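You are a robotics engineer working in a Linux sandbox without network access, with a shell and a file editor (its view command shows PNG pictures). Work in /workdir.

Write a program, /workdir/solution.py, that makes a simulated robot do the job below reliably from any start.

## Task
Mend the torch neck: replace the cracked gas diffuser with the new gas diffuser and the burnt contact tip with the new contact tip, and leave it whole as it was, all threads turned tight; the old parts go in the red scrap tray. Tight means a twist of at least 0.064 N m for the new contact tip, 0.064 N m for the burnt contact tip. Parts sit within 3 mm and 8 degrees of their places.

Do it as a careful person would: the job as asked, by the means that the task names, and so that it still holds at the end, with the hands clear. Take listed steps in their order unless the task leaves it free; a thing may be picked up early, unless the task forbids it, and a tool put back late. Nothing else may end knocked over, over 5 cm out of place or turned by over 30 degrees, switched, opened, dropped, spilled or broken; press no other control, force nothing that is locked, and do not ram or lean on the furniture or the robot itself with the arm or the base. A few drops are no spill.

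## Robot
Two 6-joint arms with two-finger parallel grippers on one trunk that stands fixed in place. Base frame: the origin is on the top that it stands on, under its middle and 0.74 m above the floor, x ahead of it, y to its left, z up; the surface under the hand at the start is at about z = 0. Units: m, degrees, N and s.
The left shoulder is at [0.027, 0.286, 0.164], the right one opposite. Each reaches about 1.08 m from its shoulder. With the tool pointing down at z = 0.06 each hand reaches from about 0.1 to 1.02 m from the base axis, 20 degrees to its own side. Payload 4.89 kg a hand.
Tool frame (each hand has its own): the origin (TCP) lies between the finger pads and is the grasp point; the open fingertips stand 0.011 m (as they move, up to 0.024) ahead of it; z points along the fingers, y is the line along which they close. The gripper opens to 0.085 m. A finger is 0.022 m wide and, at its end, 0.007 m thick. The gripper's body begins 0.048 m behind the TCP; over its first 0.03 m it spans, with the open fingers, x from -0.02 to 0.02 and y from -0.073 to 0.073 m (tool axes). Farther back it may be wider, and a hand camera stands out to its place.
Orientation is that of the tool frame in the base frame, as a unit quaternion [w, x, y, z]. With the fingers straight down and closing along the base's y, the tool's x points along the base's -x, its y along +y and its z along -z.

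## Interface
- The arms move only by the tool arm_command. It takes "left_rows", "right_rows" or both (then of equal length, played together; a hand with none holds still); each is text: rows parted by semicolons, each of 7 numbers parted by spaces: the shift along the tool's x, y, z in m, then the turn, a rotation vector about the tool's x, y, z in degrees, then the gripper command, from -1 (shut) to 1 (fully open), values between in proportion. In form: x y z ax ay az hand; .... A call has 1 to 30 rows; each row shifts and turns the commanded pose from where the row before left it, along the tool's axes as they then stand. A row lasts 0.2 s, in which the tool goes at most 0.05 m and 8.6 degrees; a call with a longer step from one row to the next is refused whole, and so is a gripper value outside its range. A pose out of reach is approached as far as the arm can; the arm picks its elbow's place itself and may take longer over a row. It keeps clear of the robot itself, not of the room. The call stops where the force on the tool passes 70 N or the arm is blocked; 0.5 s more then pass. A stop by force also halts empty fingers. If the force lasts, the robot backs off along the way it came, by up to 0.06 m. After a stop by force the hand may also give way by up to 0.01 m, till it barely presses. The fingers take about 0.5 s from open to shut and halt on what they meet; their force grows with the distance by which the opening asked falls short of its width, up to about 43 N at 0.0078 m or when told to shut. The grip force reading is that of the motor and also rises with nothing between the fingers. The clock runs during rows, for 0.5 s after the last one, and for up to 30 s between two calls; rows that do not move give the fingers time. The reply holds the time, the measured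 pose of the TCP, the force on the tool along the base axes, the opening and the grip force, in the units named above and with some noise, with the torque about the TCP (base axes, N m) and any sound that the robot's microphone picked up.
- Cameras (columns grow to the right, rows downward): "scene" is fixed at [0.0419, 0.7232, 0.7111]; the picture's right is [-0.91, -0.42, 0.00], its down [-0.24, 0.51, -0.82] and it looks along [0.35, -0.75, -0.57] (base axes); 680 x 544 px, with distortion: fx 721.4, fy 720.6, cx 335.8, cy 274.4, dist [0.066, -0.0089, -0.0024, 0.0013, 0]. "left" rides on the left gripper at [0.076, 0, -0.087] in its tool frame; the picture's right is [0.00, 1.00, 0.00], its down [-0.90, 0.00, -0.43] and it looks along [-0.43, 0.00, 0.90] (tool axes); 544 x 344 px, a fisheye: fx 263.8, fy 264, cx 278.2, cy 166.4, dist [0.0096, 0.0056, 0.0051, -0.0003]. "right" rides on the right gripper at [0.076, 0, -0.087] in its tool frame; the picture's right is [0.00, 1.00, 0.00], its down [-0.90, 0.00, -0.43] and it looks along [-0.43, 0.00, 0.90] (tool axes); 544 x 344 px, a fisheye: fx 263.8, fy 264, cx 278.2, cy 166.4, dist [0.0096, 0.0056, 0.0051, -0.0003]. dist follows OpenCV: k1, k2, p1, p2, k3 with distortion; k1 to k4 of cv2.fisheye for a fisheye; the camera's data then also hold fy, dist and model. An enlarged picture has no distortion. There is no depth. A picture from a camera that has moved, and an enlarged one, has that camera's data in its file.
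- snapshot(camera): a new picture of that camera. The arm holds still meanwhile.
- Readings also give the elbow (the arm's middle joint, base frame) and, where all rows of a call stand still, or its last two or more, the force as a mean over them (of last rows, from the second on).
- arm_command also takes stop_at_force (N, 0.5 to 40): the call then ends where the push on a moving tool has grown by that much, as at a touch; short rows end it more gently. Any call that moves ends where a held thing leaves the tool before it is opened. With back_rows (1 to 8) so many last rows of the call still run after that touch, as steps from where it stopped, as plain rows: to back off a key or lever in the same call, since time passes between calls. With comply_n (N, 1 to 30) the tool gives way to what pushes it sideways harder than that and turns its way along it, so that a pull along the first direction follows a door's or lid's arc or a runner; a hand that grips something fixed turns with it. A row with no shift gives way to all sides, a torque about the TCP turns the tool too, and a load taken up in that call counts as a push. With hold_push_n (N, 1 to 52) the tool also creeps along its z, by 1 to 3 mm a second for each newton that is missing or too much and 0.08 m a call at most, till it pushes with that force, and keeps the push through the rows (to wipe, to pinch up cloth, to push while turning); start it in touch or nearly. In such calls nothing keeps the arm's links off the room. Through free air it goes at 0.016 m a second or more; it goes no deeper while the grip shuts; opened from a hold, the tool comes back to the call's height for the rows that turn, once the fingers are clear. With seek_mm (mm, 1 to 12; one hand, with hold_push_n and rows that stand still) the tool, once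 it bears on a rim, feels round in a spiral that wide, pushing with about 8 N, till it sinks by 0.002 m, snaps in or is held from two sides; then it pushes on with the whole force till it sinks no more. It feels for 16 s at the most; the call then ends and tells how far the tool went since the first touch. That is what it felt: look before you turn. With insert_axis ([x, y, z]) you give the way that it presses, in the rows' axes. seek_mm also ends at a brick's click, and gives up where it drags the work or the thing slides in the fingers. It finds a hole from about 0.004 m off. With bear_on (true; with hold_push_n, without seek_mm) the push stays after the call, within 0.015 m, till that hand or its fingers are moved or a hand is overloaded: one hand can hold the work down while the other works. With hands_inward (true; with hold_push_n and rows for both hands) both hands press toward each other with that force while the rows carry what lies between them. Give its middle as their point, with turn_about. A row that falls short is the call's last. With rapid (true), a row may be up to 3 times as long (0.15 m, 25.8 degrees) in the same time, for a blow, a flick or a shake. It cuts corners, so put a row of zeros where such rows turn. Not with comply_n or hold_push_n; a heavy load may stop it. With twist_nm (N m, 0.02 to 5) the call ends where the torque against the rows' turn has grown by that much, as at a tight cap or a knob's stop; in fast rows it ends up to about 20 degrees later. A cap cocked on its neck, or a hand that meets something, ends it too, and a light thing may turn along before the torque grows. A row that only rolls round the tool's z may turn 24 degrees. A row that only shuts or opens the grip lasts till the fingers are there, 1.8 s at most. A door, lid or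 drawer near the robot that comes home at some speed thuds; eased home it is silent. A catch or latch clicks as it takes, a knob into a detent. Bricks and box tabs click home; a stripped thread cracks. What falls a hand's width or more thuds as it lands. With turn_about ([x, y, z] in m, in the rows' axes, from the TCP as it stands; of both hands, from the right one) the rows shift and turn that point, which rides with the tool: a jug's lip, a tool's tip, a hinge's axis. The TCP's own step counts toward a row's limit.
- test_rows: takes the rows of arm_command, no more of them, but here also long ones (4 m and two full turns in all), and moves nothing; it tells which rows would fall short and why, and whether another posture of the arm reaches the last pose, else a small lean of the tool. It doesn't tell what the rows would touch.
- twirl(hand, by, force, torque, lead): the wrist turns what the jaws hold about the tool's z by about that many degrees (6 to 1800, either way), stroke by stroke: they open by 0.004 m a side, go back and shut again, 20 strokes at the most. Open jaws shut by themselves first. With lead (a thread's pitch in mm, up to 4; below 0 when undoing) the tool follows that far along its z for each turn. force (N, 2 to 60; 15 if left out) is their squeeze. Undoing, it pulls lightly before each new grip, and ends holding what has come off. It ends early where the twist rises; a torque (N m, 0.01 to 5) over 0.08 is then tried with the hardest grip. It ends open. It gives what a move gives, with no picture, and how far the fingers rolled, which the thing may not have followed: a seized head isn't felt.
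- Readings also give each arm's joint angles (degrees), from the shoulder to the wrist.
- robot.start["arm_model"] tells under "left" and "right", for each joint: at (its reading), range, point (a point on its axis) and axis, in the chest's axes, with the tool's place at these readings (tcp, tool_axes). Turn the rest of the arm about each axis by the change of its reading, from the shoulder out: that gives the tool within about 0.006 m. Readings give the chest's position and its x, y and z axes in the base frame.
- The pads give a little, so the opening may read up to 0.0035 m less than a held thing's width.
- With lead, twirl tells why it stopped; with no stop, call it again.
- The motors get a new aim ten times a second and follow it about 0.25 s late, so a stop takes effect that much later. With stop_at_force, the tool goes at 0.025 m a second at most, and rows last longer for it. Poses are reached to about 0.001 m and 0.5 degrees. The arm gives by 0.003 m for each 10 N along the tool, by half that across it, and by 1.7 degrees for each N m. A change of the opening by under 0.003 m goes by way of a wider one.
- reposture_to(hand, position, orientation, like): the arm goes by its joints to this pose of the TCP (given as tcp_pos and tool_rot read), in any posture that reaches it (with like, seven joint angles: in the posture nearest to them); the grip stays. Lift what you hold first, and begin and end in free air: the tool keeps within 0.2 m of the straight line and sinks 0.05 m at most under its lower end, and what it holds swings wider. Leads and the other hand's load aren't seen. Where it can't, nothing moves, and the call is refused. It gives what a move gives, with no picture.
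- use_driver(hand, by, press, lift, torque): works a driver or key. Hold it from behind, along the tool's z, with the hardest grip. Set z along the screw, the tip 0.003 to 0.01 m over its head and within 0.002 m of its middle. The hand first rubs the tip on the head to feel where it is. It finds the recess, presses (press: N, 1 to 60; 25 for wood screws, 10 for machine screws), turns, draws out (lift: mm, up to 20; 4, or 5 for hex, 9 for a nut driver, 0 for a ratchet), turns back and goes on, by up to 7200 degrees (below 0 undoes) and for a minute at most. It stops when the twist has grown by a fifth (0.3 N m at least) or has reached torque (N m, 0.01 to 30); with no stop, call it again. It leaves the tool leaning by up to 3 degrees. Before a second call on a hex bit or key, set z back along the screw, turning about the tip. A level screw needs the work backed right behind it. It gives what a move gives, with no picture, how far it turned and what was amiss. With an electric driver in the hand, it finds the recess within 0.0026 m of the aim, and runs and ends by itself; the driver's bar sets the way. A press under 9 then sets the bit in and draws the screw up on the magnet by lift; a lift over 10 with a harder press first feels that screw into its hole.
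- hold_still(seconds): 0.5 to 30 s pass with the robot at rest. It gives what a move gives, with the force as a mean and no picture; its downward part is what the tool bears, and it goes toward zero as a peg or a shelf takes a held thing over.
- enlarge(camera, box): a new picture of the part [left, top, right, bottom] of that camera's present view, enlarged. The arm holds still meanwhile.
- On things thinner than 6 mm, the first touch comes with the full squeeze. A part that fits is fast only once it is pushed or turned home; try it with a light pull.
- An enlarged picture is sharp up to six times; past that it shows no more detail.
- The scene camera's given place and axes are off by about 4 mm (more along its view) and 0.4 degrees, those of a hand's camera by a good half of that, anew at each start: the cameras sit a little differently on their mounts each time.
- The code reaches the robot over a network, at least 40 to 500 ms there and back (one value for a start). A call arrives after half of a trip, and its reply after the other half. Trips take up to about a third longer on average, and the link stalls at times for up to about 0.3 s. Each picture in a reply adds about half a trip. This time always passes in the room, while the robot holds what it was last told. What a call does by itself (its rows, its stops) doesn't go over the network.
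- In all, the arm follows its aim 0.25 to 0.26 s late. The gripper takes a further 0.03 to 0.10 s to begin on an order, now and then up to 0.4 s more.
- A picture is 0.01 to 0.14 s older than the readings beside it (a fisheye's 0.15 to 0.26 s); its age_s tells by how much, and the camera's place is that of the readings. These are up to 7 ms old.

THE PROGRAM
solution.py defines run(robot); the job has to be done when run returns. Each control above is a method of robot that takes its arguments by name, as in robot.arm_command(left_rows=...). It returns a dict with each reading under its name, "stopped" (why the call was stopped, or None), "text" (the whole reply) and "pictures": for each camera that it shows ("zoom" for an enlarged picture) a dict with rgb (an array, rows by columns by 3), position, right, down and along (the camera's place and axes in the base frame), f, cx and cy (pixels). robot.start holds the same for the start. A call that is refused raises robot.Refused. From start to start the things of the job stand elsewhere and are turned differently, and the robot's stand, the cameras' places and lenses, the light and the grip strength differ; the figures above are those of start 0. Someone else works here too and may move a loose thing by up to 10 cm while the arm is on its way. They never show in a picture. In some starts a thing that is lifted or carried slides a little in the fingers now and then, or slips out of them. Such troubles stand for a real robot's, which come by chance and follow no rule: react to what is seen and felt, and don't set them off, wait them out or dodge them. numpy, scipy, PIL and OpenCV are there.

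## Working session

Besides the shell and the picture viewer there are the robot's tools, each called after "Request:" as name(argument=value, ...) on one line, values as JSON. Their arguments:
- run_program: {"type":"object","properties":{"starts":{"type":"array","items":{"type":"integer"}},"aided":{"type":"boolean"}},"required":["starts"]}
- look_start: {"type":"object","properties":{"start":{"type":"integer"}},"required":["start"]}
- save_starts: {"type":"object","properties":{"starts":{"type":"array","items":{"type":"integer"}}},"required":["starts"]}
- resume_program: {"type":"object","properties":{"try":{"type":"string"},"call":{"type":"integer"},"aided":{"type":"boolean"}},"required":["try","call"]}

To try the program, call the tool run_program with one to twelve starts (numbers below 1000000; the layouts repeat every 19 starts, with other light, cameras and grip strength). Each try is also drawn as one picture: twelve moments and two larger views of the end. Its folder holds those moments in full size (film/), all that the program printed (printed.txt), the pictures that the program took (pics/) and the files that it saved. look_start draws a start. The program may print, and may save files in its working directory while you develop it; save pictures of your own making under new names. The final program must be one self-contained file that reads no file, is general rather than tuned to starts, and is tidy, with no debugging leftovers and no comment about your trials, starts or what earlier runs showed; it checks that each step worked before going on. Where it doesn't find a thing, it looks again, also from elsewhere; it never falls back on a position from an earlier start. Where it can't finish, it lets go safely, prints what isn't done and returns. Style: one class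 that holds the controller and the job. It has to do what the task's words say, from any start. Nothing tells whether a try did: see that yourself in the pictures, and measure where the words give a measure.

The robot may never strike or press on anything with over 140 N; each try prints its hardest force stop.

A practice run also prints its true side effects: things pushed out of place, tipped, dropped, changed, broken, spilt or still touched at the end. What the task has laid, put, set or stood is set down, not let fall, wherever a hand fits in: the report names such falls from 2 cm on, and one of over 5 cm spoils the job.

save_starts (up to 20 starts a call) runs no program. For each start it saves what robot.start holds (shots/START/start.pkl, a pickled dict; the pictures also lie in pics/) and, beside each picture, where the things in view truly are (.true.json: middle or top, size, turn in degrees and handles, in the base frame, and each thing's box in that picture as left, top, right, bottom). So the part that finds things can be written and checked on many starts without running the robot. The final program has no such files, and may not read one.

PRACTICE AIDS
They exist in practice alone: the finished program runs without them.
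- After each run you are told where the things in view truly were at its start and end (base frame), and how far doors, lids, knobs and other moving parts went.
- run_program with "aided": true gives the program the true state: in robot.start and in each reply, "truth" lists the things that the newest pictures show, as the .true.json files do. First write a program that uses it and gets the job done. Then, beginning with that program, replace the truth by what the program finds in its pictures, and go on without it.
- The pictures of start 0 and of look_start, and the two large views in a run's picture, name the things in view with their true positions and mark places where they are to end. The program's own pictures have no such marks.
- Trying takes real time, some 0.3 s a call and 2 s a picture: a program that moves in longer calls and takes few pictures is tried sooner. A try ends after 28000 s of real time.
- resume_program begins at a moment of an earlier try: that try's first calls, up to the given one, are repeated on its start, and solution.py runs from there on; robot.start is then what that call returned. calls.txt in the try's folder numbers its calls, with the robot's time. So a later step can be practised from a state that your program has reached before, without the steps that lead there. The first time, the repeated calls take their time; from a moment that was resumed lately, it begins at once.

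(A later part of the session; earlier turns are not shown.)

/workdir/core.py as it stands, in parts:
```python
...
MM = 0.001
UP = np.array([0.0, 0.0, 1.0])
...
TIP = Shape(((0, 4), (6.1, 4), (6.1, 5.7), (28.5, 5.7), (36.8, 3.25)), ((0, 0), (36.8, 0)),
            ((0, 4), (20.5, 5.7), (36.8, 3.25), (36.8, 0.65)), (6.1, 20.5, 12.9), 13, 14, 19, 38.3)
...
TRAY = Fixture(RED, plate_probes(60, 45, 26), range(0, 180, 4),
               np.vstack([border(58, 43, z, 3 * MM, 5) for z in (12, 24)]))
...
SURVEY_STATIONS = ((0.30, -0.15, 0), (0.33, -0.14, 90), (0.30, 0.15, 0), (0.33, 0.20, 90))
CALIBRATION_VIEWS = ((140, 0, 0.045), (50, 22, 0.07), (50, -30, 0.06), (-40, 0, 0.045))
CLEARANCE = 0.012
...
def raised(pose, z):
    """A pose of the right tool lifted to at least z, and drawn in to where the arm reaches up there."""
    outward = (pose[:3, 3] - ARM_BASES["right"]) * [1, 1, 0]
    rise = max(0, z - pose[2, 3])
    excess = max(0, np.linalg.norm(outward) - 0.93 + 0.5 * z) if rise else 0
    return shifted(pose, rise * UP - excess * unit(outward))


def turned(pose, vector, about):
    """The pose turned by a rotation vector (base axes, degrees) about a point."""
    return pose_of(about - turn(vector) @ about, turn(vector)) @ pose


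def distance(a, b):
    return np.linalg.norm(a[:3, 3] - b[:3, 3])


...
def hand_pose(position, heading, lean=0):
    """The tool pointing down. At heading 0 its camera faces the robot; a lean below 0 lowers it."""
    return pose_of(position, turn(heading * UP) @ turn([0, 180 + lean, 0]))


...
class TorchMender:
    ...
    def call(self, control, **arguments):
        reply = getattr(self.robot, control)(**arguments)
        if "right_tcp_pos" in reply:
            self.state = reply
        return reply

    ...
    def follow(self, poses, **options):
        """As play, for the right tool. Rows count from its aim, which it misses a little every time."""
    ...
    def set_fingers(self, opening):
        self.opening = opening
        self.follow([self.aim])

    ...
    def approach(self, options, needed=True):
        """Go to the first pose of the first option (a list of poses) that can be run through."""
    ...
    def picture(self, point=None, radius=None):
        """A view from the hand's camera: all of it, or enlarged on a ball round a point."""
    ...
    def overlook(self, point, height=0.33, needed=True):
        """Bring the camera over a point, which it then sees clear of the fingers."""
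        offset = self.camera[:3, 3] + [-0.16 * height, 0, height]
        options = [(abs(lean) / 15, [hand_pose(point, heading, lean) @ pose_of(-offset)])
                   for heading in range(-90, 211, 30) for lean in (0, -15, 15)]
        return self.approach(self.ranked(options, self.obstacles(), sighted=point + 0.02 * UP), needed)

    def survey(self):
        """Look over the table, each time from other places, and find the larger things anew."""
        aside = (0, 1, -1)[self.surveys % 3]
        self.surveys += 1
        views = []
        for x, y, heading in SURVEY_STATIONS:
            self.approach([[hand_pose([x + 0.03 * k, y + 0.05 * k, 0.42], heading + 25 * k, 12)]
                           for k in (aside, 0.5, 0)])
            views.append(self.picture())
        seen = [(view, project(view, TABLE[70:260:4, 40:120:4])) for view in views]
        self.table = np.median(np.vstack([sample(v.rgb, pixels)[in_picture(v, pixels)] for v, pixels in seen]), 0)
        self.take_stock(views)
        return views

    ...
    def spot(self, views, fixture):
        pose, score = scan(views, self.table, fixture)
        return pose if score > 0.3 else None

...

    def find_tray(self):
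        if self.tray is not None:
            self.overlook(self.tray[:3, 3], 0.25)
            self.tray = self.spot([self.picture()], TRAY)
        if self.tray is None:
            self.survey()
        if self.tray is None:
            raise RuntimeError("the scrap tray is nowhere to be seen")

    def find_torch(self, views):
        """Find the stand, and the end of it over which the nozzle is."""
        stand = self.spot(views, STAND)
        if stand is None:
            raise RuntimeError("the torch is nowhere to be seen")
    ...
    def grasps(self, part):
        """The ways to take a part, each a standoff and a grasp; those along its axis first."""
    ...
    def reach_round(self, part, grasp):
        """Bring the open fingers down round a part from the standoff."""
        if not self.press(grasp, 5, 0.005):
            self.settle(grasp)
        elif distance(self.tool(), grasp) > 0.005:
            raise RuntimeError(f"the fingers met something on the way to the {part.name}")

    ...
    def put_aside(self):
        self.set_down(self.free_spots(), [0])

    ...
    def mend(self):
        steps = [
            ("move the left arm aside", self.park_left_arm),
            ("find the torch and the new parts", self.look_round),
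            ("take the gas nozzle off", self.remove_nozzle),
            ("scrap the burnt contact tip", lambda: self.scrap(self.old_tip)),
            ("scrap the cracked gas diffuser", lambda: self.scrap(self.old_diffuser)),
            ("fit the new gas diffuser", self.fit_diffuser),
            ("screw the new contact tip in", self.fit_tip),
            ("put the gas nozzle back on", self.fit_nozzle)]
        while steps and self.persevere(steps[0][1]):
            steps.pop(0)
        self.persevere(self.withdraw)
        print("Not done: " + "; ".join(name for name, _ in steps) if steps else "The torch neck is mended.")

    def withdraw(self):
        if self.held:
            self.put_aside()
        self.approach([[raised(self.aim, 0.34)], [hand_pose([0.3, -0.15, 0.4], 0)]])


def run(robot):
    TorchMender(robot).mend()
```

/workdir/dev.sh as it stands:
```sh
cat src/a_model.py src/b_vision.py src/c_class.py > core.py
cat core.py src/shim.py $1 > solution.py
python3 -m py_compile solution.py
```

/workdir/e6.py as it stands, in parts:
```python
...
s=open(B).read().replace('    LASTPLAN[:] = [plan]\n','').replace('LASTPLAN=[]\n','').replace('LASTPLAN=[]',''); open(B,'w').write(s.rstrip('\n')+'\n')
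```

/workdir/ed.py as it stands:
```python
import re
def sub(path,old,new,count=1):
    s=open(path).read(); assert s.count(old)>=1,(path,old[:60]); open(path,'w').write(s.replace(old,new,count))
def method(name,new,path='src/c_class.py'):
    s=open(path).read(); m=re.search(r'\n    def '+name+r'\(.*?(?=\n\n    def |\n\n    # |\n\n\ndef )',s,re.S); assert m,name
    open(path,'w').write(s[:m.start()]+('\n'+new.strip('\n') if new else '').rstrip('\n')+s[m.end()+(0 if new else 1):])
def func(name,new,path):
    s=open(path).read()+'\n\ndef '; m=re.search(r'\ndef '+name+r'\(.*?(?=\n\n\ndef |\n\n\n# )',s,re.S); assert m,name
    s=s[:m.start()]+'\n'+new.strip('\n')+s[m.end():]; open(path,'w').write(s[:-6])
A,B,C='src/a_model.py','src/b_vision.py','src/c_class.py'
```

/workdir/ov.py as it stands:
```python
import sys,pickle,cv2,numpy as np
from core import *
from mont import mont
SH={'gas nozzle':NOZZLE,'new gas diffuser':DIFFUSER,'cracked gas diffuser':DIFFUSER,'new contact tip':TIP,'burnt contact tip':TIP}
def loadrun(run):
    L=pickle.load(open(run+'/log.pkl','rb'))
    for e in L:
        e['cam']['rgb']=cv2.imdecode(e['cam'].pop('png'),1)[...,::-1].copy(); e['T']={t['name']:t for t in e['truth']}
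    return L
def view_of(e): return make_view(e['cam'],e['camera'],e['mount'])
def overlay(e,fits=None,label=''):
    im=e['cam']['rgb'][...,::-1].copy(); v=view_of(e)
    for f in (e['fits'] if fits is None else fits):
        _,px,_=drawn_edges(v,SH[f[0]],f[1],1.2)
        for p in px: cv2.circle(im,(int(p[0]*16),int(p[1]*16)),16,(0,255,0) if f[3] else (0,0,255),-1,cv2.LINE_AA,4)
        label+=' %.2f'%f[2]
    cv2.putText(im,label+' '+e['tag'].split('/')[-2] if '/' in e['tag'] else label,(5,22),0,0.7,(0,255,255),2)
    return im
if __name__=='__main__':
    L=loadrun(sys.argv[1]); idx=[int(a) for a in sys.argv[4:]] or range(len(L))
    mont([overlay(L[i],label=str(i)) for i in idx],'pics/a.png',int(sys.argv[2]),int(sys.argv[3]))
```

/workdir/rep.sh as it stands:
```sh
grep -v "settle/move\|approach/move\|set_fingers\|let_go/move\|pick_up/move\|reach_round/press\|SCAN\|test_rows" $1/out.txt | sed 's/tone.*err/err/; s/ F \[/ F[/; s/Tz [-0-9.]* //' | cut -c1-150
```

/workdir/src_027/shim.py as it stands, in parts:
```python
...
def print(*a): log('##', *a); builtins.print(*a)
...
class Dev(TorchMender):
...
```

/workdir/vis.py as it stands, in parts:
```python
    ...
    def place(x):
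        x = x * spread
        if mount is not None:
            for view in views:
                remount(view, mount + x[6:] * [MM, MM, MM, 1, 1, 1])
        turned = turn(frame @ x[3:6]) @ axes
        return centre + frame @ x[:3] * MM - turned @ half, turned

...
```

Request:
run_program(starts=[201,215,221,222,228,229,230,231,232,233,234,235], aided=true)

```text
start 201: the program ran to its end; ended at 591 s after 221 calls; force stops 0; side effects: none; picture: runs/028_start201/film.png
truly, at the start (base frame, m): new gas diffuser middle [0.116, 0.081, 0.011], turned -81.0 degrees; new contact tip middle [0.26, 0.28, 0.019], turned 49.0 degrees; gas nozzle middle [0.225, -0.05, 0.152], turned -90.0 degrees; burnt contact tip middle [0.225, -0.05, 0.169], turned -90.0 degrees; red scrap tray top [0.35, -0.265, 0.004], turned -97.0 degrees; leaflet middle [0.445, 0.072, 0.133], turned -100.0 degrees; red scrap tray middle [0.35, -0.265, 0.013], turned -97.0 degrees
truly, at the end (base frame, m): new gas diffuser middle [0.225, -0.05, 0.146], turned -47.0 degrees; new contact tip middle [0.225, -0.05, 0.169], turned -153.0 degrees; gas nozzle middle [0.225, -0.05, 0.151], turned -130.0 degrees; cracked gas diffuser middle [0.349, -0.245, 0.015], turned 0.0 degrees; burnt contact tip middle [0.348, -0.288, 0.023], turned -119.0 degrees; red scrap tray top [0.35, -0.265, 0.004], turned -97.0 degrees; leaflet middle [0.445, 0.072, 0.133], turned -100.0 degrees; red scrap tray middle [0.35, -0.265, 0.013], turned -97.0 degrees
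The torch neck is mended.
calls 221 pics 27 time 590.5 real 849

start 215: the program ran to its end; ended at 546 s after 217 calls; force stops 0; side effects: none; picture: runs/028_start215/film.png
truly, at the start (base frame, m): new gas diffuser middle [0.341, 0.187, 0.011], turned -33.0 degrees; new contact tip middle [0.127, -0.059, 0.019], turned 65.0 degrees; gas nozzle middle [0.275, 0.0, 0.152], turned -90.0 degrees; burnt contact tip middle [0.275, 0.0, 0.169], turned -90.0 degrees; red scrap tray top [0.236, -0.235, 0.004], turned -112.0 degrees; leaflet middle [0.552, -0.1, 0.133], turned -85.0 degrees
truly, at the end (base frame, m): new gas diffuser middle [0.275, 0.0, 0.146], turned 14.0 degrees; new contact tip middle [0.275, 0.0, 0.169], turned -94.0 degrees; gas nozzle middle [0.275, 0.0, 0.151], turned -100.0 degrees; cracked gas diffuser middle [0.224, -0.262, 0.015], turned -84.0 degrees; burnt contact tip middle [0.255, -0.204, 0.01], turned -34.0 degrees; red scrap tray top [0.236, -0.235, 0.004], turned -112.0 degrees; red scrap tray middle [0.236, -0.235, 0.013], turned -112.0 degrees; leaflet middle [0.552, -0.1, 0.133], turned -85.0 degrees
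The torch neck is mended.
calls 217 pics 27 time 546.2 real 818

start 221: the program ran to its end; ended at 513 s after 224 calls; force stops 0; side effects: none; picture: runs/028_start221/film.png
truly, at the start (base frame, m): new gas diffuser middle [0.357, 0.124, 0.011], turned 76.0 degrees; new contact tip middle [0.202, -0.008, 0.019], turned 136.0 degrees; gas nozzle middle [0.275, 0.0, 0.152], turned -90.0 degrees; burnt contact tip middle [0.275, 0.0, 0.169], turned -90.0 degrees; red scrap tray top [0.137, -0.166, 0.004], turned -62.0 degrees; leaflet middle [0.605, -0.114, 0.133], turned -78.0 degrees
truly, at the end (base frame, m): new gas diffuser middle [0.275, 0.0, 0.146], turned 20.0 degrees; new contact tip middle [0.275, 0.0, 0.169], turned -34.0 degrees; gas nozzle middle [0.275, 0.0, 0.151], turned -100.0 degrees; cracked gas diffuser middle [0.144, -0.189, 0.015], turned -99.0 degrees; burnt contact tip middle [0.122, -0.131, 0.01], turned -152.0 degrees; red scrap tray top [0.137, -0.166, 0.004], turned -62.0 degrees; red scrap tray middle [0.137, -0.166, 0.013], turned -62.0 degrees; leaflet middle [0.605, -0.114, 0.133], turned -78.0 degrees
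The torch neck is mended.
calls 224 pics 27 time 512.6 real 786

start 222: the program ran to its end; ended at 541 s after 225 calls; force stops 0; side effects: none; picture: runs/028_start222/film.png
truly, at the start (base frame, m): new gas diffuser middle [0.343, 0.128, 0.011], turned -115.0 degrees; new contact tip middle [0.299, 0.056, 0.019], turned -122.0 degrees; gas nozzle middle [0.275, -0.05, 0.152], turned -90.0 degrees; burnt contact tip middle [0.275, -0.05, 0.169], turned -90.0 degrees; red scrap tray top [0.208, -0.29, 0.004], turned -113.0 degrees; leaflet middle [0.516, -0.101, 0.133], turned -92.0 degrees
truly, at the end (base frame, m): new gas diffuser middle [0.275, -0.05, 0.146], turned -64.0 degrees; new contact tip middle [0.275, -0.05, 0.169], turned -39.0 degrees; gas nozzle middle [0.275, -0.05, 0.151], turned -95.0 degrees; cracked gas diffuser middle [0.194, -0.317, 0.015], turned -103.0 degrees; burnt contact tip middle [0.226, -0.257, 0.01], turned 156.0 degrees; red scrap tray top [0.208, -0.29, 0.004], turned -113.0 degrees; leaflet middle [0.516, -0.101, 0.133], turned -92.0 degrees; red scrap tray middle [0.208, -0.29, 0.013], turned -113.0 degrees
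The torch neck is mended.
calls 225 pics 27 time 541.2 real 815

start 228: the program ran to its end; ended at 524 s after 206 calls; force stops 0; side effects: none; picture: runs/028_start228/film.png
truly, at the start (base frame, m): new gas diffuser middle [0.372, 0.123, 0.011], turned 70.0 degrees; new contact tip middle [0.192, -0.014, 0.019], turned -63.0 degrees; gas nozzle middle [0.275, 0.05, 0.152], turned -90.0 degrees; burnt contact tip middle [0.275, 0.05, 0.169], turned -90.0 degrees; red scrap tray top [0.175, -0.141, 0.004], turned -63.0 degrees; leaflet middle [0.576, 0.067, 0.133], turned -107.0 degrees
truly, at the end (base frame, m): new gas diffuser middle [0.275, 0.05, 0.146], turned 34.0 degrees; new contact tip middle [0.275, 0.05, 0.169], turned 150.0 degrees; gas nozzle middle [0.275, 0.05, 0.151], turned -109.0 degrees; cracked gas diffuser middle [0.183, -0.161, 0.015], turned -92.0 degrees; burnt contact tip middle [0.166, -0.121, 0.023], turned -149.0 degrees; red scrap tray top [0.175, -0.141, 0.004], turned -63.0 degrees; red scrap tray middle [0.175, -0.141, 0.013], turned -63.0 degrees; leaflet middle [0.576, 0.067, 0.133], turned -107.0 degrees
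The torch neck is mended.
calls 206 pics 27 time 523.5 real 798

start 229: the program ran to its end; ended at 554 s after 250 calls; force stops 0; side effects: none; picture: runs/028_start229/film.png
truly, at the start (base frame, m): new gas diffuser middle [0.347, 0.031, 0.011], turned 159.0 degrees; new contact tip middle [0.104, 0.135, 0.019], turned -149.0 degrees; gas nozzle middle [0.275, -0.05, 0.152], turned -90.0 degrees; burnt contact tip middle [0.275, -0.05, 0.169], turned -90.0 degrees; red scrap tray top [0.368, -0.273, 0.004], turned -79.0 degrees; leaflet middle [0.51, 0.03, 0.133], turned -95.0 degrees; red scrap tray middle [0.368, -0.273, 0.013], turned -79.0 degrees
truly, at the end (base frame, m): new gas diffuser middle [0.275, -0.05, 0.146], turned -169.0 degrees; new contact tip middle [0.275, -0.05, 0.169], turned 22.0 degrees; gas nozzle middle [0.275, -0.05, 0.151], turned -100.0 degrees; cracked gas diffuser middle [0.366, -0.253, 0.015], turned -148.0 degrees; burnt contact tip middle [0.37, -0.292, 0.023], turned -151.0 degrees; red scrap tray top [0.368, -0.273, 0.004], turned -79.0 degrees; leaflet middle [0.51, 0.03, 0.133], turned -95.0 degrees; red scrap tray middle [0.368, -0.273, 0.013], turned -79.0 degrees
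Trouble: the new gas diffuser isn't where it was
The torch neck is mended.
calls 250 pics 35 time 554.0 real 845

start 230: the program ran to its end; ended at 517 s after 222 calls; force stops 0; side effects: none; picture: runs/028_start230/film.png
truly, at the start (base frame, m): new gas diffuser middle [0.208, 0.117, 0.011], turned 135.0 degrees; new contact tip middle [0.094, 0.065, 0.019], turned 76.0 degrees; gas nozzle middle [0.225, 0.05, 0.152], turned -90.0 degrees; burnt contact tip middle [0.225, 0.05, 0.169], turned -90.0 degrees; red scrap tray top [0.095, -0.163, 0.004], turned -119.0 degrees; leaflet middle [0.476, -0.009, 0.133], turned -92.0 degrees
truly, at the end (base frame, m): new gas diffuser middle [0.225, 0.05, 0.146], turned -132.0 degrees; new contact tip middle [0.225, 0.05, 0.169], turned -146.0 degrees; gas nozzle middle [0.225, 0.05, 0.151], turned -100.0 degrees; burnt contact tip middle [0.116, -0.134, 0.01], turned 145.0 degrees; red scrap tray top [0.096, -0.163, 0.004], turned -119.0 degrees; leaflet middle [0.476, -0.009, 0.133], turned -92.0 degrees; red scrap tray middle [0.096, -0.163, 0.013], turned -119.0 degrees
The torch neck is mended.
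calls 222 pics 27 time 517.1 real 818

start 231: the program ran to its end; ended at 537 s after 229 calls; force stops 0; side effects: none; picture: runs/028_start231/film.png
truly, at the start (base frame, m): new gas diffuser middle [0.15, -0.001, 0.011], turned 121.0 degrees; new contact tip middle [0.222, 0.025, 0.019], turned -84.0 degrees; gas nozzle middle [0.225, -0.05, 0.152], turned -90.0 degrees; burnt contact tip middle [0.225, -0.05, 0.169], turned -90.0 degrees; red scrap tray top [0.257, -0.312, 0.004], turned -83.0 degrees; leaflet middle [0.434, 0.012, 0.133], turned -93.0 degrees
truly, at the end (base frame, m): new gas diffuser middle [0.225, -0.05, 0.146], turned -145.0 degrees; new contact tip middle [0.225, -0.05, 0.169], turned -153.0 degrees; gas nozzle middle [0.225, -0.05, 0.151], turned -93.0 degrees; cracked gas diffuser middle [0.256, -0.337, 0.015], turned -97.0 degrees; burnt contact tip middle [0.268, -0.275, 0.01], turned 153.0 degrees; red scrap tray top [0.257, -0.312, 0.004], turned -83.0 degrees; leaflet middle [0.434, 0.012, 0.133], turned -93.0 degrees; red scrap tray middle [0.257, -0.312, 0.013], turned -83.0 degrees
The torch neck is mended.
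calls 229 pics 27 time 537.1 real 831

start 232: the program ran to its end; ended at 579 s after 242 calls; force stops 0; side effects: none; picture: runs/028_start232/film.png
truly, at the start (base frame, m): new gas diffuser middle [0.25, 0.054, 0.019], turned -6.0 degrees; new contact tip middle [0.197, 0.15, 0.019], turned 133.0 degrees; gas nozzle middle [0.275, 0.05, 0.152], turned -90.0 degrees; burnt contact tip middle [0.275, 0.05, 0.169], turned -90.0 degrees; red scrap tray top [0.162, -0.199, 0.004], turned -80.0 degrees; leaflet middle [0.49, 0.085, 0.133], turned -97.0 degrees
truly, at the end (base frame, m): new gas diffuser middle [0.275, 0.05, 0.146], turned 90.0 degrees; new contact tip middle [0.275, 0.05, 0.169], turned -90.0 degrees; gas nozzle middle [0.275, 0.05, 0.151], turned -100.0 degrees; cracked gas diffuser middle [0.165, -0.223, 0.015], turned -85.0 degrees; burnt contact tip middle [0.165, -0.163, 0.01], turned -179.0 degrees; red scrap tray top [0.162, -0.199, 0.004], turned -80.0 degrees; leaflet middle [0.49, 0.085, 0.133], turned -97.0 degrees; red scrap tray middle [0.162, -0.199, 0.013], turned -80.0 degrees
The torch neck is mended.
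calls 242 pics 30 time 578.5 real 922

start 233: the program ran to its end; ended at 543 s after 213 calls; force stops 0; side effects: none; picture: runs/028_start233/film.png
truly, at the start (base frame, m): new gas diffuser middle [0.153, 0.123, 0.011], turned 33.0 degrees; new contact tip middle [0.117, 0.147, 0.019], turned 88.0 degrees; gas nozzle middle [0.225, 0.0, 0.152], turned -90.0 degrees; burnt contact tip middle [0.225, 0.0, 0.169], turned -90.0 degrees; red scrap tray top [0.158, -0.256, 0.004], turned -74.0 degrees; leaflet middle [0.513, 0.014, 0.133], turned -94.0 degrees
truly, at the end (base frame, m): new gas diffuser middle [0.225, 0.0, 0.146], turned 86.0 degrees; new contact tip middle [0.225, 0.0, 0.169], turned -148.0 degrees; gas nozzle middle [0.225, 0.0, 0.151], turned -100.0 degrees; burnt contact tip middle [0.153, -0.22, 0.01], turned -179.0 degrees; red scrap tray top [0.158, -0.256, 0.004], turned -74.0 degrees; leaflet middle [0.513, 0.014, 0.133], turned -94.0 degrees; red scrap tray middle [0.158, -0.256, 0.013], turned -74.0 degrees
The torch neck is mended.
calls 213 pics 27 time 543.1 real 848

start 234: the program ran to its end; ended at 564 s after 220 calls; force stops 0; side effects: none; picture: runs/028_start234/film.png
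truly, at the start (base frame, m): new gas diffuser middle [0.341, 0.187, 0.011], turned -33.0 degrees; new contact tip middle [0.127, -0.059, 0.019], turned 65.0 degrees; gas nozzle middle [0.275, 0.0, 0.152], turned -90.0 degrees; burnt contact tip middle [0.275, 0.0, 0.169], turned -90.0 degrees; red scrap tray top [0.236, -0.235, 0.004], turned -112.0 degrees; leaflet middle [0.552, -0.101, 0.133], turned -85.0 degrees
truly, at the end (base frame, m): new gas diffuser middle [0.275, 0.0, 0.146], turned 17.0 degrees; new contact tip middle [0.275, 0.0, 0.169], turned -94.0 degrees; gas nozzle middle [0.275, 0.0, 0.151], turned -100.0 degrees; cracked gas diffuser middle [0.225, -0.261, 0.015], turned -90.0 degrees; burnt contact tip middle [0.251, -0.204, 0.01], turned 162.0 degrees; red scrap tray top [0.236, -0.235, 0.004], turned -112.0 degrees; red scrap tray middle [0.236, -0.235, 0.013], turned -112.0 degrees; leaflet middle [0.552, -0.101, 0.133], turned -85.0 degrees
The torch neck is mended.
calls 220 pics 27 time 564.1 real 855

start 235: the program ran to its end; ended at 514 s after 218 calls; force stops 0; side effects: none; picture: runs/028_start235/film.png
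truly, at the start (base frame, m): new gas diffuser middle [0.204, 0.135, 0.011], turned 137.0 degrees; new contact tip middle [0.346, -0.016, 0.019], turned 102.0 degrees; gas nozzle middle [0.275, 0.0, 0.152], turned -90.0 degrees; burnt contact tip middle [0.275, 0.0, 0.169], turned -90.0 degrees; red scrap tray top [0.22, -0.206, 0.004], turned -113.0 degrees; leaflet middle [0.539, -0.132, 0.133], turned -70.0 degrees
truly, at the end (base frame, m): new gas diffuser middle [0.275, 0.0, 0.146], turned 128.0 degrees; new contact tip middle [0.275, 0.0, 0.169], turned -94.0 degrees; gas nozzle middle [0.275, 0.0, 0.151], turned -109.0 degrees; cracked gas diffuser middle [0.21, -0.231, 0.015], turned -85.0 degrees; burnt contact tip middle [0.227, -0.163, 0.01], turned -116.0 degrees; red scrap tray top [0.22, -0.206, 0.004], turned -113.0 degrees; red scrap tray middle [0.22, -0.206, 0.013], turned -113.0 degrees; leaflet middle [0.539, -0.132, 0.133], turned -70.0 degrees
The torch neck is mended.
calls 218 pics 27 time 513.9 real 791
```

```bash
cd /workdir; cat > holds.py <<'E'
import sys,glob,re,numpy as np
for run in sorted(glob.glob(sys.argv[1])):
    for l in open(run+'/out.txt'):
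        if 'HOLD' in l:
            a,b=[np.array(x.split(),float) for x in re.findall(r'\[(.*?)\]',l)]
            if 'False' in l or np.abs(a-b).max()>2.5 or float(l.split()[-1])>1: print(run[5:],l.strip())
        elif 'MATCH' in l and ('FAIL' in l or max(map(float,re.search(r'sup \[(.*?)\]',l)[1].split()))<0.55): print(run[5:],re.sub('tone.*err','err',l.strip())[:150])
        elif '##' in l and 'Trouble' in l: print(run[5:],l.strip())
E
python3 holds.py 'runs/028_*'
```

```text
028_start201 MATCH 13 burnt contact tip FAIL sup [0.47 0.21 0.41 0.33] [332.0 -237.6 146.1] tilt 1.2 err [0.0 1.4 0.1] tilt 1 1.6s
028_start201 HOLD burnt contact tip False [-0.1 0.0 14.7] -> [-0.1 0.0 14.7] skew 0.2
028_start221 MATCH 13 burnt contact tip FAIL sup [0.47 0.40 0.44 0.48] [72.1 -131.3 131.7] tilt 15.0 err [0.1 -0.3 1.7] tilt 16 0.9s
028_start221 HOLD burnt contact tip False [-0.4 -0.0 14.4] -> [-0.4 -0.0 14.4] skew 0.1
028_start222 MATCH 13 burnt contact tip OK sup [0.50 0.47 0.51 0.22] [243.7 -226.6 135.2] tilt 15.7 err [0.7 1.4 0.2] tilt 15 0.8s
028_start228 MATCH 13 burnt contact tip FAIL sup [0.46 0.39 0.18 0.45] [157.7 -107.8 145.9] tilt 0.3 err [-0.3 1.2 0.9] tilt 0 0.7s
028_start228 HOLD burnt contact tip False [-0.4 0.0 15.1] -> [-0.4 0.0 15.1] skew 0.0
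028_start228 HOLD gas nozzle True [-0.2 0.0 13.7] -> [0.4 0.1 16.6] skew 0.1
028_start229 MATCH 13 burnt contact tip FAIL sup [0.43 0.33 0.21 0.22] [348.1 -244.7 147.1] tilt 0.3 err [0.1 -0.7 1.1] tilt 0 0.9s
028_start229 HOLD burnt contact tip False [0.7 0.0 14.9] -> [0.7 0.0 14.9] skew 0.3
028_start229 MATCH 18 new gas diffuser FAIL sup [0.11 0.12 0.23 0.17] [369.8 20.4 10.2] tilt 90.0 err [-3.2 -64.6 -0.8] tilt 0 0.5s
028_start229 ## Trouble: the new gas diffuser isn't where it was
028_start229 MATCH 19 new gas diffuser FAIL sup [0.34 0.34] [277.8 -52.4 147.0] tilt 0.0 err [-95.2 -137.4 136.0] tilt 0 0.6s
028_start229 MATCH 20 new gas diffuser FAIL sup [0.41 0.41] [274.8 -50.7 146.9] tilt 0.0 err [-98.2 -135.7 135.9] tilt 0 0.3s
028_start230 MATCH 13 burnt contact tip FAIL sup [0.47 0.39 0.17 0.47] [35.0 -131.5 133.2] tilt 15.0 err [0.0 -0.5 -0.8] tilt 15 0.9s
028_start230 HOLD burnt contact tip False [0.0 -0.0 15.0] -> [0.0 -0.0 15.0] skew 0.1
028_start232 MATCH 13 burnt contact tip OK sup [0.54 0.21 0.54 0.37] [125.9 -136.7 133.5] tilt 16.0 err [-0.1 0.3 0.5] tilt 16 1.5s
028_start232 HOLD new gas diffuser True [2.8 0.0 21.3] -> [2.4 0.4 21.3] skew 35.7
028_start233 MATCH 13 burnt contact tip OK sup [0.50 0.41 0.47 0.50] [196.7 -194.7 135.0] tilt 15.6 err [1.7 1.3 0.0] tilt 15 1.1s
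028_start234 MATCH 13 burnt contact tip OK sup [0.50 0.42 0.21 0.39] [237.1 -162.4 133.2] tilt 16.0 err [0.1 -0.4 0.2] tilt 16 0.9s
```

View /workdir/runs/028_start230/film.png

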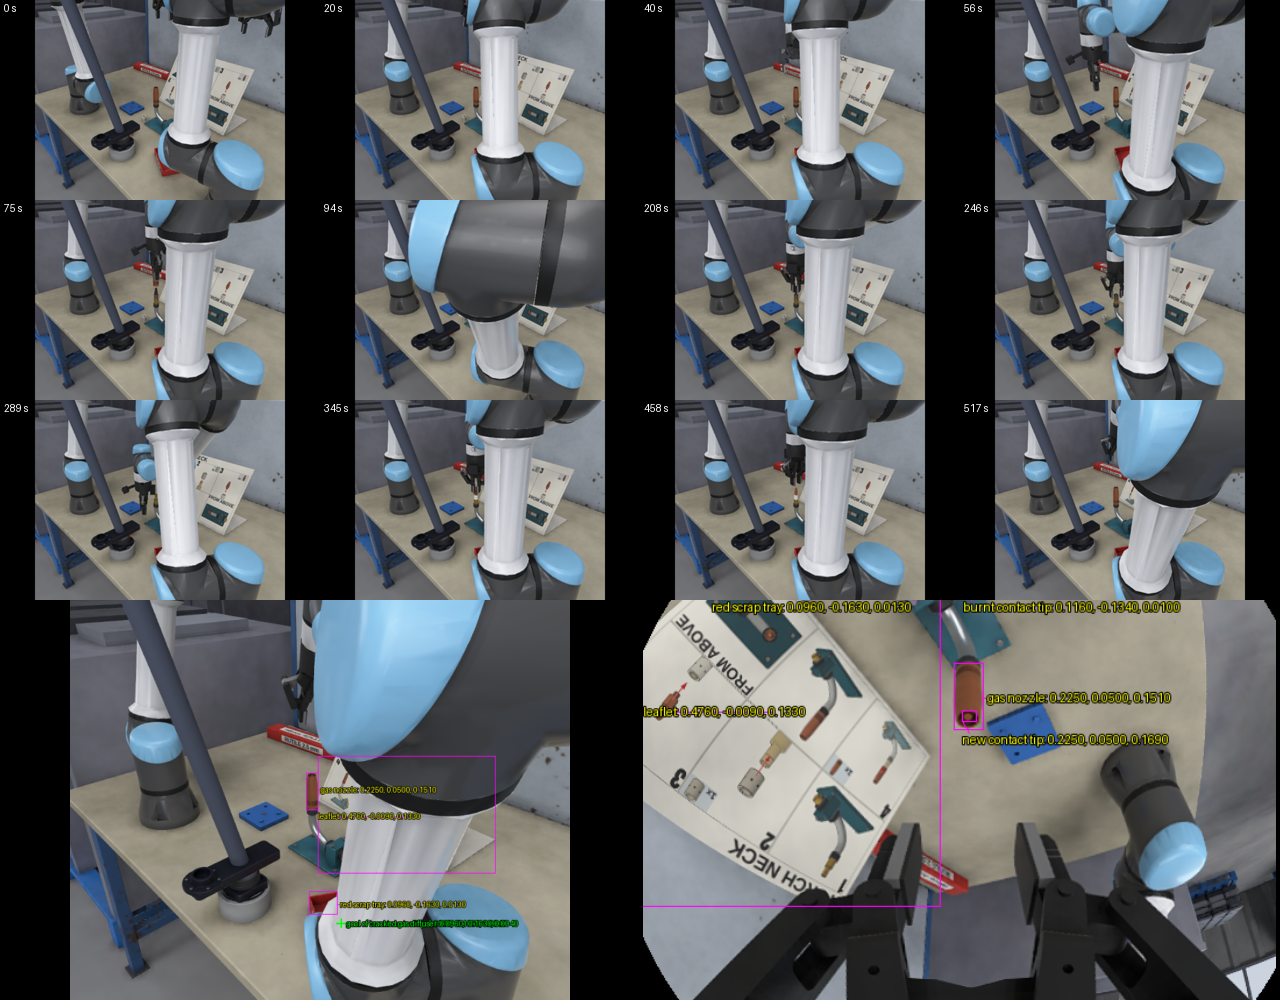

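```bash
cd /workdir; python3 - <<'E'
from ov import *
for r in (230,233):
    L=loadrun('runs/028_start%d'%r)
    for i,e in enumerate(L):
        if 'find_tray' in e['tag']: print(r,i,{k:v.get('centre') for k,v in e['T'].items() if k.startswith(('burnt','cracked','red'))})
E
grep -h "SCAN (0.95" runs/028_*/out.txt | awk '{print $NF}' | sort -n | tr '\n' ' ' | cut -c1-400
python3 - <<'E'
from ed import *
method('find_tray','''
    def find_tray(self):
        """Look down at the tray until two looks agree on its place."""
        for _ in range(5):
            before = self.tray
            if before is not None and self.overlook(before[:3, 3], 0.25, needed=False):
                self.tray = self.spot([self.picture()], TRAY)
                if self.tray is not None and distance(self.tray, before) < 0.012:
                    return
            if self.tray is None or self.tray is before:
                self.survey()
        raise RuntimeError("the scrap tray is nowhere to be seen")
''')
method('withdraw','''
    def withdraw(self):
        if self.held:
            self.put_aside()
        x, y, heading = SURVEY_STATIONS[0]
        self.approach([[hand_pose([x, y, SURVEY_HEIGHT], heading, 12)], [raised(self.aim, 0.34)]])
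''')
sub(C,"y + 0.05 * k, 0.42]","y + 0.05 * k, SURVEY_HEIGHT]")
sub(A,"CALIBRATION_VIEWS =","SURVEY_HEIGHT = 0.42\nCALIBRATION_VIEWS =")
E
cat > torq.py <<'E'

def _after(s):
    part = s.new_tip
    s.set_fingers((TIP.width + 14) * MM)
    s.reach_round(part, s.approach(s.grasps(part))[1]); s.set_fingers(0)
    out = []
    for k in range(16):
        s.follow([turned(s.aim, (1.0 if k else 0.001) * UP, s.aim[:3, 3])])
        r = s.call('hold_still', seconds=1.0); out.append(r['right_wrist_torque'][2])
    print('LOOSEN', out, s.state['right_gripper_width'])
    out = []
    for k in range(8):
        s.follow([turned(s.aim, 8 * UP, s.aim[:3, 3])])
        r = s.call('hold_still', seconds=1.0); out.append(r['right_wrist_torque'][2])
    print('FURTHER', out)
Dev.fit_nozzle = _after
E
sh dev.sh torq.py
```

```text
230 12 {'cracked gas diffuser': [0.225, 0.05, 0.146], 'burnt contact tip': [0.035, -0.131, 0.134], 'red scrap tray': [0.095, -0.163, 0.013]}
230 14 {'burnt contact tip': [0.116, -0.134, 0.01], 'red scrap tray': [0.096, -0.163, 0.013]}
230 15 {'cracked gas diffuser': [0.128, -0.104, 0.131], 'burnt contact tip': [0.116, -0.134, 0.01], 'red scrap tray': [0.096, -0.163, 0.013]}
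230 17 {'cracked gas diffuser': [0.082, -0.189, 0.015], 'burnt contact tip': [0.116, -0.134, 0.01], 'red scrap tray': [0.096, -0.163, 0.013]}
233 12 {'cracked gas diffuser': [0.225, 0.0, 0.146], 'burnt contact tip': [0.195, -0.195, 0.135], 'red scrap tray': [0.158, -0.256, 0.013]}
233 14 {'burnt contact tip': [0.153, -0.22, 0.01], 'red scrap tray': [0.158, -0.256, 0.013]}
233 15 {'cracked gas diffuser': [0.195, -0.195, 0.131], 'burnt contact tip': [0.153, -0.22, 0.01], 'red scrap tray': [0.158, -0.256, 0.013]}
233 17 {'cracked gas diffuser': [0.164, -0.288, 0.015], 'burnt contact tip': [0.153, -0.22, 0.01], 'red scrap tray': [0.158, -0.256, 0.013]}
0.51 0.54 0.55 0.56 0.56 0.57 0.58 0.58 0.59 0.59 0.59 0.60 0.60 0.60 0.61 0.61 0.61 0.61 0.62 0.62 0.62 0.62 0.63 0.63 0.63 0.63 0.64 0.64 0.64 0.65 0.65 0.65 0.65 0.66 0.66 0.66 0.66 0.66 0.66 0.66 0.66 0.66 0.67 0.67 0.67 0.67 0.68 0.68 0.68 0.68 0.68 0.68 0.69 0.69 0.69 0.70 0.70 0.70 0.70 0.71 0.71 0.72 0.72 0.72 0.72 0.72 0.73 0.74 0.74 0.74 0.74 0.75 0.76 
```

Request:
run_program(starts=[236,237,238], aided=true)

```text
start 236: the program ran to its end; ended at 573 s after 263 calls; force stops 1, the hardest at 70 N; side effects: none; picture: runs/029_start236/film.png
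truly, at the start (base frame, m): new gas diffuser middle [0.261, 0.148, 0.023], turned -99.0 degrees; new contact tip middle [0.277, 0.067, 0.019], turned 77.0 degrees; gas nozzle middle [0.275, 0.0, 0.152], turned -90.0 degrees; burnt contact tip middle [0.275, 0.0, 0.169], turned -90.0 degrees; red scrap tray top [0.213, -0.243, 0.004], turned -98.0 degrees; leaflet middle [0.572, 0.023, 0.133], turned -109.0 degrees
truly, at the end (base frame, m): new gas diffuser middle [0.275, 0.0, 0.146], turned -169.0 degrees; new contact tip middle [0.275, 0.0, 0.169], turned 95.0 degrees; gas nozzle middle [0.379, 0.101, 0.039], turned -90.0 degrees; cracked gas diffuser middle [0.21, -0.272, 0.015], turned -125.0 degrees; burnt contact tip middle [0.217, -0.205, 0.01], turned 25.0 degrees; red scrap tray top [0.213, -0.243, 0.004], turned -98.0 degrees; red scrap tray middle [0.213, -0.243, 0.013], turned -98.0 degrees
LOOSEN [-0.01, -0.09, -0.05, -0.1, -0.09, -0.09, -0.12, -0.13, -0.15, -0.07, -0.09, -0.08, -0.07, -0.04, -0.08, -0.09] 0.0128
FURTHER [-0.02, -0.02, 0.0, 0.01, -0.04, 0.03, 0.04, -0.02]
Trouble: stopped in row 4 (right hand): the force on the tool passed its limit at 70 N (the readings are from after the stop); the commanded pose is now the measured one
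The torch neck is mended.
calls 263 pics 26 time 572.6 real 732

start 237: the program ran to its end; ended at 551 s after 241 calls; force stops 1, the hardest at 70 N; side effects: none; picture: runs/029_start237/film.png
truly, at the start (base frame, m): new gas diffuser middle [0.364, 0.126, 0.011], turned -11.0 degrees; new contact tip middle [0.391, 0.079, 0.019], turned -173.0 degrees; gas nozzle middle [0.275, 0.1, 0.152], turned -90.0 degrees; burnt contact tip middle [0.275, 0.1, 0.169], turned -90.0 degrees; red scrap tray top [0.313, -0.139, 0.004], turned -104.0 degrees; leaflet middle [0.63, 0.109, 0.133], turned -93.0 degrees; red scrap tray middle [0.313, -0.139, 0.013], turned -104.0 degrees
truly, at the end (base frame, m): new gas diffuser middle [0.275, 0.1, 0.146], turned -111.0 degrees; new contact tip middle [0.275, 0.1, 0.169], turned 46.0 degrees; gas nozzle middle [0.399, 0.241, 0.039], turned -90.0 degrees; cracked gas diffuser middle [0.316, -0.119, 0.015], turned -180.0 degrees; burnt contact tip middle [0.307, -0.162, 0.023], turned -120.0 degrees; red scrap tray top [0.313, -0.139, 0.004], turned -104.0 degrees; red scrap tray middle [0.313, -0.139, 0.013], turned -104.0 degrees
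LOOSEN [0.0, -0.1, -0.12, -0.07, -0.1, -0.08, -0.11, -0.03, -0.11, -0.09, -0.09, -0.07, -0.06, -0.06, -0.08, -0.06] 0.0131
FURTHER [-0.04, -0.02, 0.0, -0.02, -0.03, 0.0, -0.01, -0.04]
Trouble: stopped in row 3 (right hand): the force on the tool passed its limit at 70 N (the readings are from after the stop); the commanded pose is now the measured one
The torch neck is mended.
calls 241 pics 24 time 551.3 real 693

start 238: the program ran to its end; ended at 416 s after 223 calls; force stops 0; side effects: neck diffuser is still touched; picture: runs/029_start238/film.png
truly, at the start (base frame, m): new gas diffuser middle [0.165, 0.044, 0.009], turned -89.0 degrees; new contact tip middle [0.041, 0.242, 0.019], turned -141.0 degrees; gas nozzle middle [0.225, 0.05, 0.152], turned -90.0 degrees; burnt contact tip middle [0.225, 0.05, 0.169], turned -90.0 degrees; red scrap tray top [0.248, -0.223, 0.004], turned -116.0 degrees; leaflet middle [0.564, 0.011, 0.133], turned -72.0 degrees
truly, at the end (base frame, m): new gas diffuser middle [0.367, 0.226, 0.192], turned -32.0 degrees; new contact tip middle [0.041, 0.242, 0.019], turned -141.0 degrees; gas nozzle middle [0.339, -0.101, 0.039], turned -90.0 degrees; cracked gas diffuser middle [0.239, -0.245, 0.015], turned -96.0 degrees; burnt contact tip middle [0.26, -0.191, 0.01], turned 155.0 degrees; red scrap tray top [0.248, -0.223, 0.004], turned -116.0 degrees; leaflet middle [0.564, 0.011, 0.133], turned -72.0 degrees; electrode carton middle [0.64, 0.52, 0.02], turned -86.0 degrees
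Trouble: there is no clear way within reach
Trouble: there is no clear way within reach
Trouble: there is no clear way within reach
Trouble: there is no clear way within reach
Trouble: there is no clear way within reach
Trouble: there is no clear way within reach
Trouble: there is no clear way within reach
Trouble: there is no clear way within reach
Trouble: there is no clear way within reach
Trouble: there is no clear way within reach
Trouble: there is no clear way within reach
Trouble: there is no clear way within reach
Not done: fit the new gas diffuser; screw the new contact tip in; put the gas nozzle back on
calls 223 pics 39 time 416.3 real 622
```

```bash
cd /workdir; grep -h -B2 "Trouble: stopped" runs/029_start23[67]/out.txt | cut -c1-130; sed -n '/cracked gas diffuser/,$p' runs/029_start238/out.txt | grep -v "settle/move\|set_fingers\|SCAN" | sed 's/tone.*err/err/; s/ F \[/ F[/; s/Tz [-0-9.]* //' | cut -c1-190 | sed -n 4,75p
```

```text
## FURTHER [-0.02, -0.02, 0.0, 0.01, -0.04, 0.03, 0.04, -0.02]
258 560 withdraw/approach/move [278.9 -3.0 201.1] h152 l3 F [1.6 0.7 -0.6] Tz 0.00 w 11.0  stopped in row 4 (right hand): the forc
## Trouble: stopped in row 4 (right hand): the force on the tool passed its limit at 70 N (the readings are from after the stop); 
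--
## FURTHER [-0.04, -0.02, 0.0, -0.02, -0.03, 0.0, -0.01, -0.04]
236 540 withdraw/approach/move [277.3 91.6 191.3] h106 l1 F [0.6 2.1 0.8] Tz 0.00 w 12.4  stopped in row 3 (right hand): the force
## Trouble: stopped in row 3 (right hand): the force on the tool passed its limit at 70 N (the readings are from after the stop); 
116 264 scrap/set_down/press [242.3 -238.6 34.8] h60 l12 F[0.4 0.1 1.4] w 18.6 foot -107.2 STOP22   
118 266 set_down/let_go/move [244.9 -232.8 65.2] h60 l12 F[-0.2 -0.2 0.0] w 31.1     
120 267 overlook/approach/move [267.4 -190.8 162.6] h60 l0 F[0.3 -0.2 -0.4] w 31.1     
125 272 pick_up/approach/move [268.0 -189.9 199.4] h60 l0 F[1.1 -0.1 -0.8] w 33.4     
126 275 pick_up/approach/move [147.8 45.2 200.0] h-8 l14 F[0.3 0.2 0.6] w 33.4     
127 277 pick_up/approach/move [147.8 45.6 52.9] h-8 l14 F[0.5 0.7 -0.6] w 33.4     
   MATCH 20 new gas diffuser OK sup [0.84 0.46 0.84 0.37] [164.6 44.6 10.3] tilt 90.0 err [-0.4 0.6 1.3] tilt 90 0.5s
130 280 pick_up/reach_round/press [154.2 46.0 28.4] h-8 l14 F[0.0 -0.1 -0.6] w 33.4     
133 283 take/pick_up/move [149.3 45.0 60.3] h-8 l14 F[0.1 -0.1 -0.5] w 18.7 foot -71.6    
   MATCH 21 new gas diffuser OK sup [0.86 0.78 0.86 0.86] [157.8 44.3 42.7] tilt 92.6 err [-0.2 0.3 1.7] tilt 92 0.5s
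   HOLD new gas diffuser True [-5.1 0.0 19.9] -> [-4.4 0.4 19.9] skew 76.0
137 288 set_down/approach/move [150.0 45.1 277.6] h-8 l14 F[0.6 0.1 -0.2] w 18.5 foot 145.6    
138 290 set_down/approach/move [353.3 17.9 277.0] h30 l14 F[0.3 0.2 0.0] w 18.5 foot 145.1    
139 292 set_down/approach/move [349.9 13.6 68.8] h30 l14 F[-0.6 -0.3 0.0] w 18.5 foot -63.1    
140 297 put_aside/set_down/press [351.1 15.4 28.5] h30 l14 F[-0.1 -0.3 1.4] w 18.5 foot -103.4 STOP22   
142 299 set_down/let_go/move [344.6 12.0 52.1] h30 l14 F[-0.9 0.0 -0.3] w 31.1     
145 302 pick_up/approach/move [346.8 12.6 120.4] h30 l14 F[0.1 -0.3 -1.1] w 33.4     
146 304 pick_up/approach/move [377.4 30.6 119.9] h30 l22 F[0.3 -0.3 -0.3] w 33.4     
147 305 pick_up/approach/move [379.2 30.7 51.6] h30 l22 F[0.3 -0.5 1.1] w 33.4     
   MATCH 22 new gas diffuser OK sup [0.61 0.52 0.28 0.24] [360.8 17.5 10.2] tilt 90.0 err [0.8 0.5 1.2] tilt 90 0.4s
151 308 pick_up/approach/move [379.7 27.5 50.5] h30 l22 F[-0.6 0.0 -0.3] w 33.4     
   MATCH 23 new gas diffuser OK sup [0.58 0.46 0.27 0.28] [360.2 17.3 10.2] tilt 90.0 err [0.2 0.3 1.2] tilt 90 0.4s
154 312 pick_up/reach_round/press [370.2 22.8 29.4] h30 l22 F[0.9 -0.5 0.1] w 33.4     
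157 315 take/pick_up/move [377.3 26.9 59.9] h30 l22 F[-0.5 -0.9 -0.3] w 18.3 foot -73.3    
   MATCH 24 new gas diffuser OK sup [0.78 0.68 0.66 0.69] [367.3 21.0 41.6] tilt 85.5 err [1.3 -0.0 2.6] tilt 90 0.5s
   HOLD new gas diffuser True [4.3 -0.0 22.8] -> [3.8 -0.2 21.3] skew 63.3
161 320 set_down/approach/move [325.8 151.5 69.1] h60 l27 F[-0.9 0.1 -0.1] w 18.3 foot -62.0    
162 325 put_aside/set_down/press [326.7 151.0 29.6] h60 l27 F[0.2 0.1 0.6] w 18.3 foot -101.4 STOP21   
164 327 set_down/let_go/move [332.4 160.1 51.3] h60 l27 F[0.1 -0.7 0.4] w 31.5     
167 331 pick_up/approach/move [329.7 158.8 52.6] h60 l22 F[-0.3 -0.2 0.3] w 33.4     
   MATCH 25 new gas diffuser OK sup [0.60 0.62 0.37 0.41] [321.0 139.3 10.3] tilt 90.0 err [1.0 0.3 1.3] tilt 90 0.5s
171 336 pick_up/approach/move [333.3 163.9 46.3] h63 l33 F[-0.3 0.8 -0.5] w 33.4     
   MATCH 26 new gas diffuser OK sup [0.63 0.54 0.37 0.25] [320.4 139.3 10.2] tilt 90.0 err [0.4 0.3 1.2] tilt 90 0.4s
174 339 pick_up/reach_round/press [326.4 153.9 28.4] h63 l33 F[0.1 -0.2 0.1] w 33.4     
179 343 take/pick_up/move [332.7 162.2 57.0] h63 l33 F[-0.9 -0.1 -0.3] w 18.8 foot -74.4    
   MATCH 27 new gas diffuser OK sup [0.80 0.80 0.78 0.39] [325.8 149.1 43.8] tilt 85.1 err [0.8 1.1 5.8] tilt 91 0.5s
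   HOLD new gas diffuser True [3.0 -0.0 23.1] -> [5.2 0.0 19.2] skew 51.9
## Trouble: there is no clear way within reach
183 352 back_away/press [347.6 190.9 107.2] h63 l33 F[0.6 0.3 -0.4] w 18.3 foot -20.7    
   MATCH 28 new gas diffuser OK sup [0.84 0.83 0.67 0.84] [340.1 177.2 94.5] tilt 91.7 err [0.1 0.2 6.5] tilt 91 0.4s
   HOLD new gas diffuser True [5.2 0.0 19.2] -> [5.4 0.1 19.2] skew 51.9
## Trouble: there is no clear way within reach
187 360 back_away/press [362.3 219.1 157.7] h63 l33 F[1.0 0.0 0.3] w 18.3 foot 29.9    
   MATCH 29 new gas diffuser OK sup [0.79 0.82 0.82 0.82] [355.8 205.5 146.4] tilt 86.3 err [0.8 0.5 7.4] tilt 91 0.5s
   HOLD new gas diffuser True [5.4 0.1 19.2] -> [5.4 -0.4 19.2] skew 51.9
## Trouble: there is no clear way within reach
191 368 back_away/press [373.1 238.6 191.6] h63 l33 F[1.3 -0.8 0.1] w 18.3 foot 63.7    
   MATCH 30 new gas diffuser OK sup [0.82 0.81 0.81 0.78] [366.5 225.4 180.1] tilt 86.8 err [0.5 0.4 7.1] tilt 91 0.5s
   HOLD new gas diffuser True [5.4 -0.4 19.2] -> [5.0 0.0 19.2] skew 51.9
## Trouble: there is no clear way within reach
195 375 back_away/press [372.9 238.4 195.0] h63 l33 F[-0.2 0.0 -0.4] w 18.3 foot 66.7    
   MATCH 31 new gas diffuser OK sup [0.82 0.82 0.82 0.77] [366.2 225.0 183.0] tilt 86.7 err [1.2 1.0 7.0] tilt 91 0.5s
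   HOLD new gas diffuser True [5.0 0.0 19.2] -> [5.3 -0.0 19.2] skew 51.9
## Trouble: there is no clear way within reach
199 382 back_away/press [373.0 239.1 197.9] h63 l32 F[-0.3 0.0 -0.8] w 18.3 foot 69.6    
   MATCH 32 new gas diffuser OK sup [0.83 0.83 0.81 0.82] [366.5 225.9 186.0] tilt 86.3 err [0.5 0.9 7.0] tilt 92 0.5s
   HOLD new gas diffuser True [5.3 -0.0 19.2] -> [5.1 -0.1 19.2] skew 51.9
## Trouble: there is no clear way within reach
   MATCH 33 new gas diffuser OK sup [0.83 0.82 0.62 0.81] [366.6 225.9 186.0] tilt 86.3 err [0.6 0.9 7.0] tilt 92 0.4s
   HOLD new gas diffuser True [5.1 -0.1 19.2] -> [5.1 -0.2 19.2] skew 51.9
## Trouble: there is no clear way within reach
205 390 back_away/press [373.4 239.2 198.8] h63 l32 F[-0.3 0.8 -0.1] w 18.3 foot 70.3    
   MATCH 34 new gas diffuser OK sup [0.83 0.80 0.82 0.81] [366.9 226.0 187.0] tilt 86.2 err [0.9 1.0 7.0] tilt 92 0.4s
   HOLD new gas diffuser True [5.1 -0.2 19.2] -> [5.1 0.0 19.2] skew 51.9
## Trouble: there is no clear way within reach
209 397 back_away/press [374.4 238.7 203.0] h63 l32 F[-0.4 -1.2 -0.4] w 18.3 foot 74.4    
   MATCH 35 new gas diffuser OK sup [0.78 0.81 0.83 0.81] [367.7 225.5 190.8] tilt 85.8 err [0.7 0.5 6.8] tilt 92 0.4s
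   HOLD new gas diffuser True [5.1 0.0 19.2] -> [5.3 0.1 19.2] skew 51.9
## Trouble: there is no clear way within reach
213 403 back_away/press [374.1 238.4 205.6] h63 l31 F[0.6 -0.5 -0.4] w 18.3 foot 77.0    
   MATCH 36 new gas diffuser OK sup [0.82 0.81 0.77 0.81] [367.6 225.5 193.8] tilt 85.7 err [0.6 0.5 6.8] tilt 92 0.4s
   HOLD new gas diffuser True [5.3 0.1 19.2] -> [5.0 0.1 19.2] skew 51.9
```

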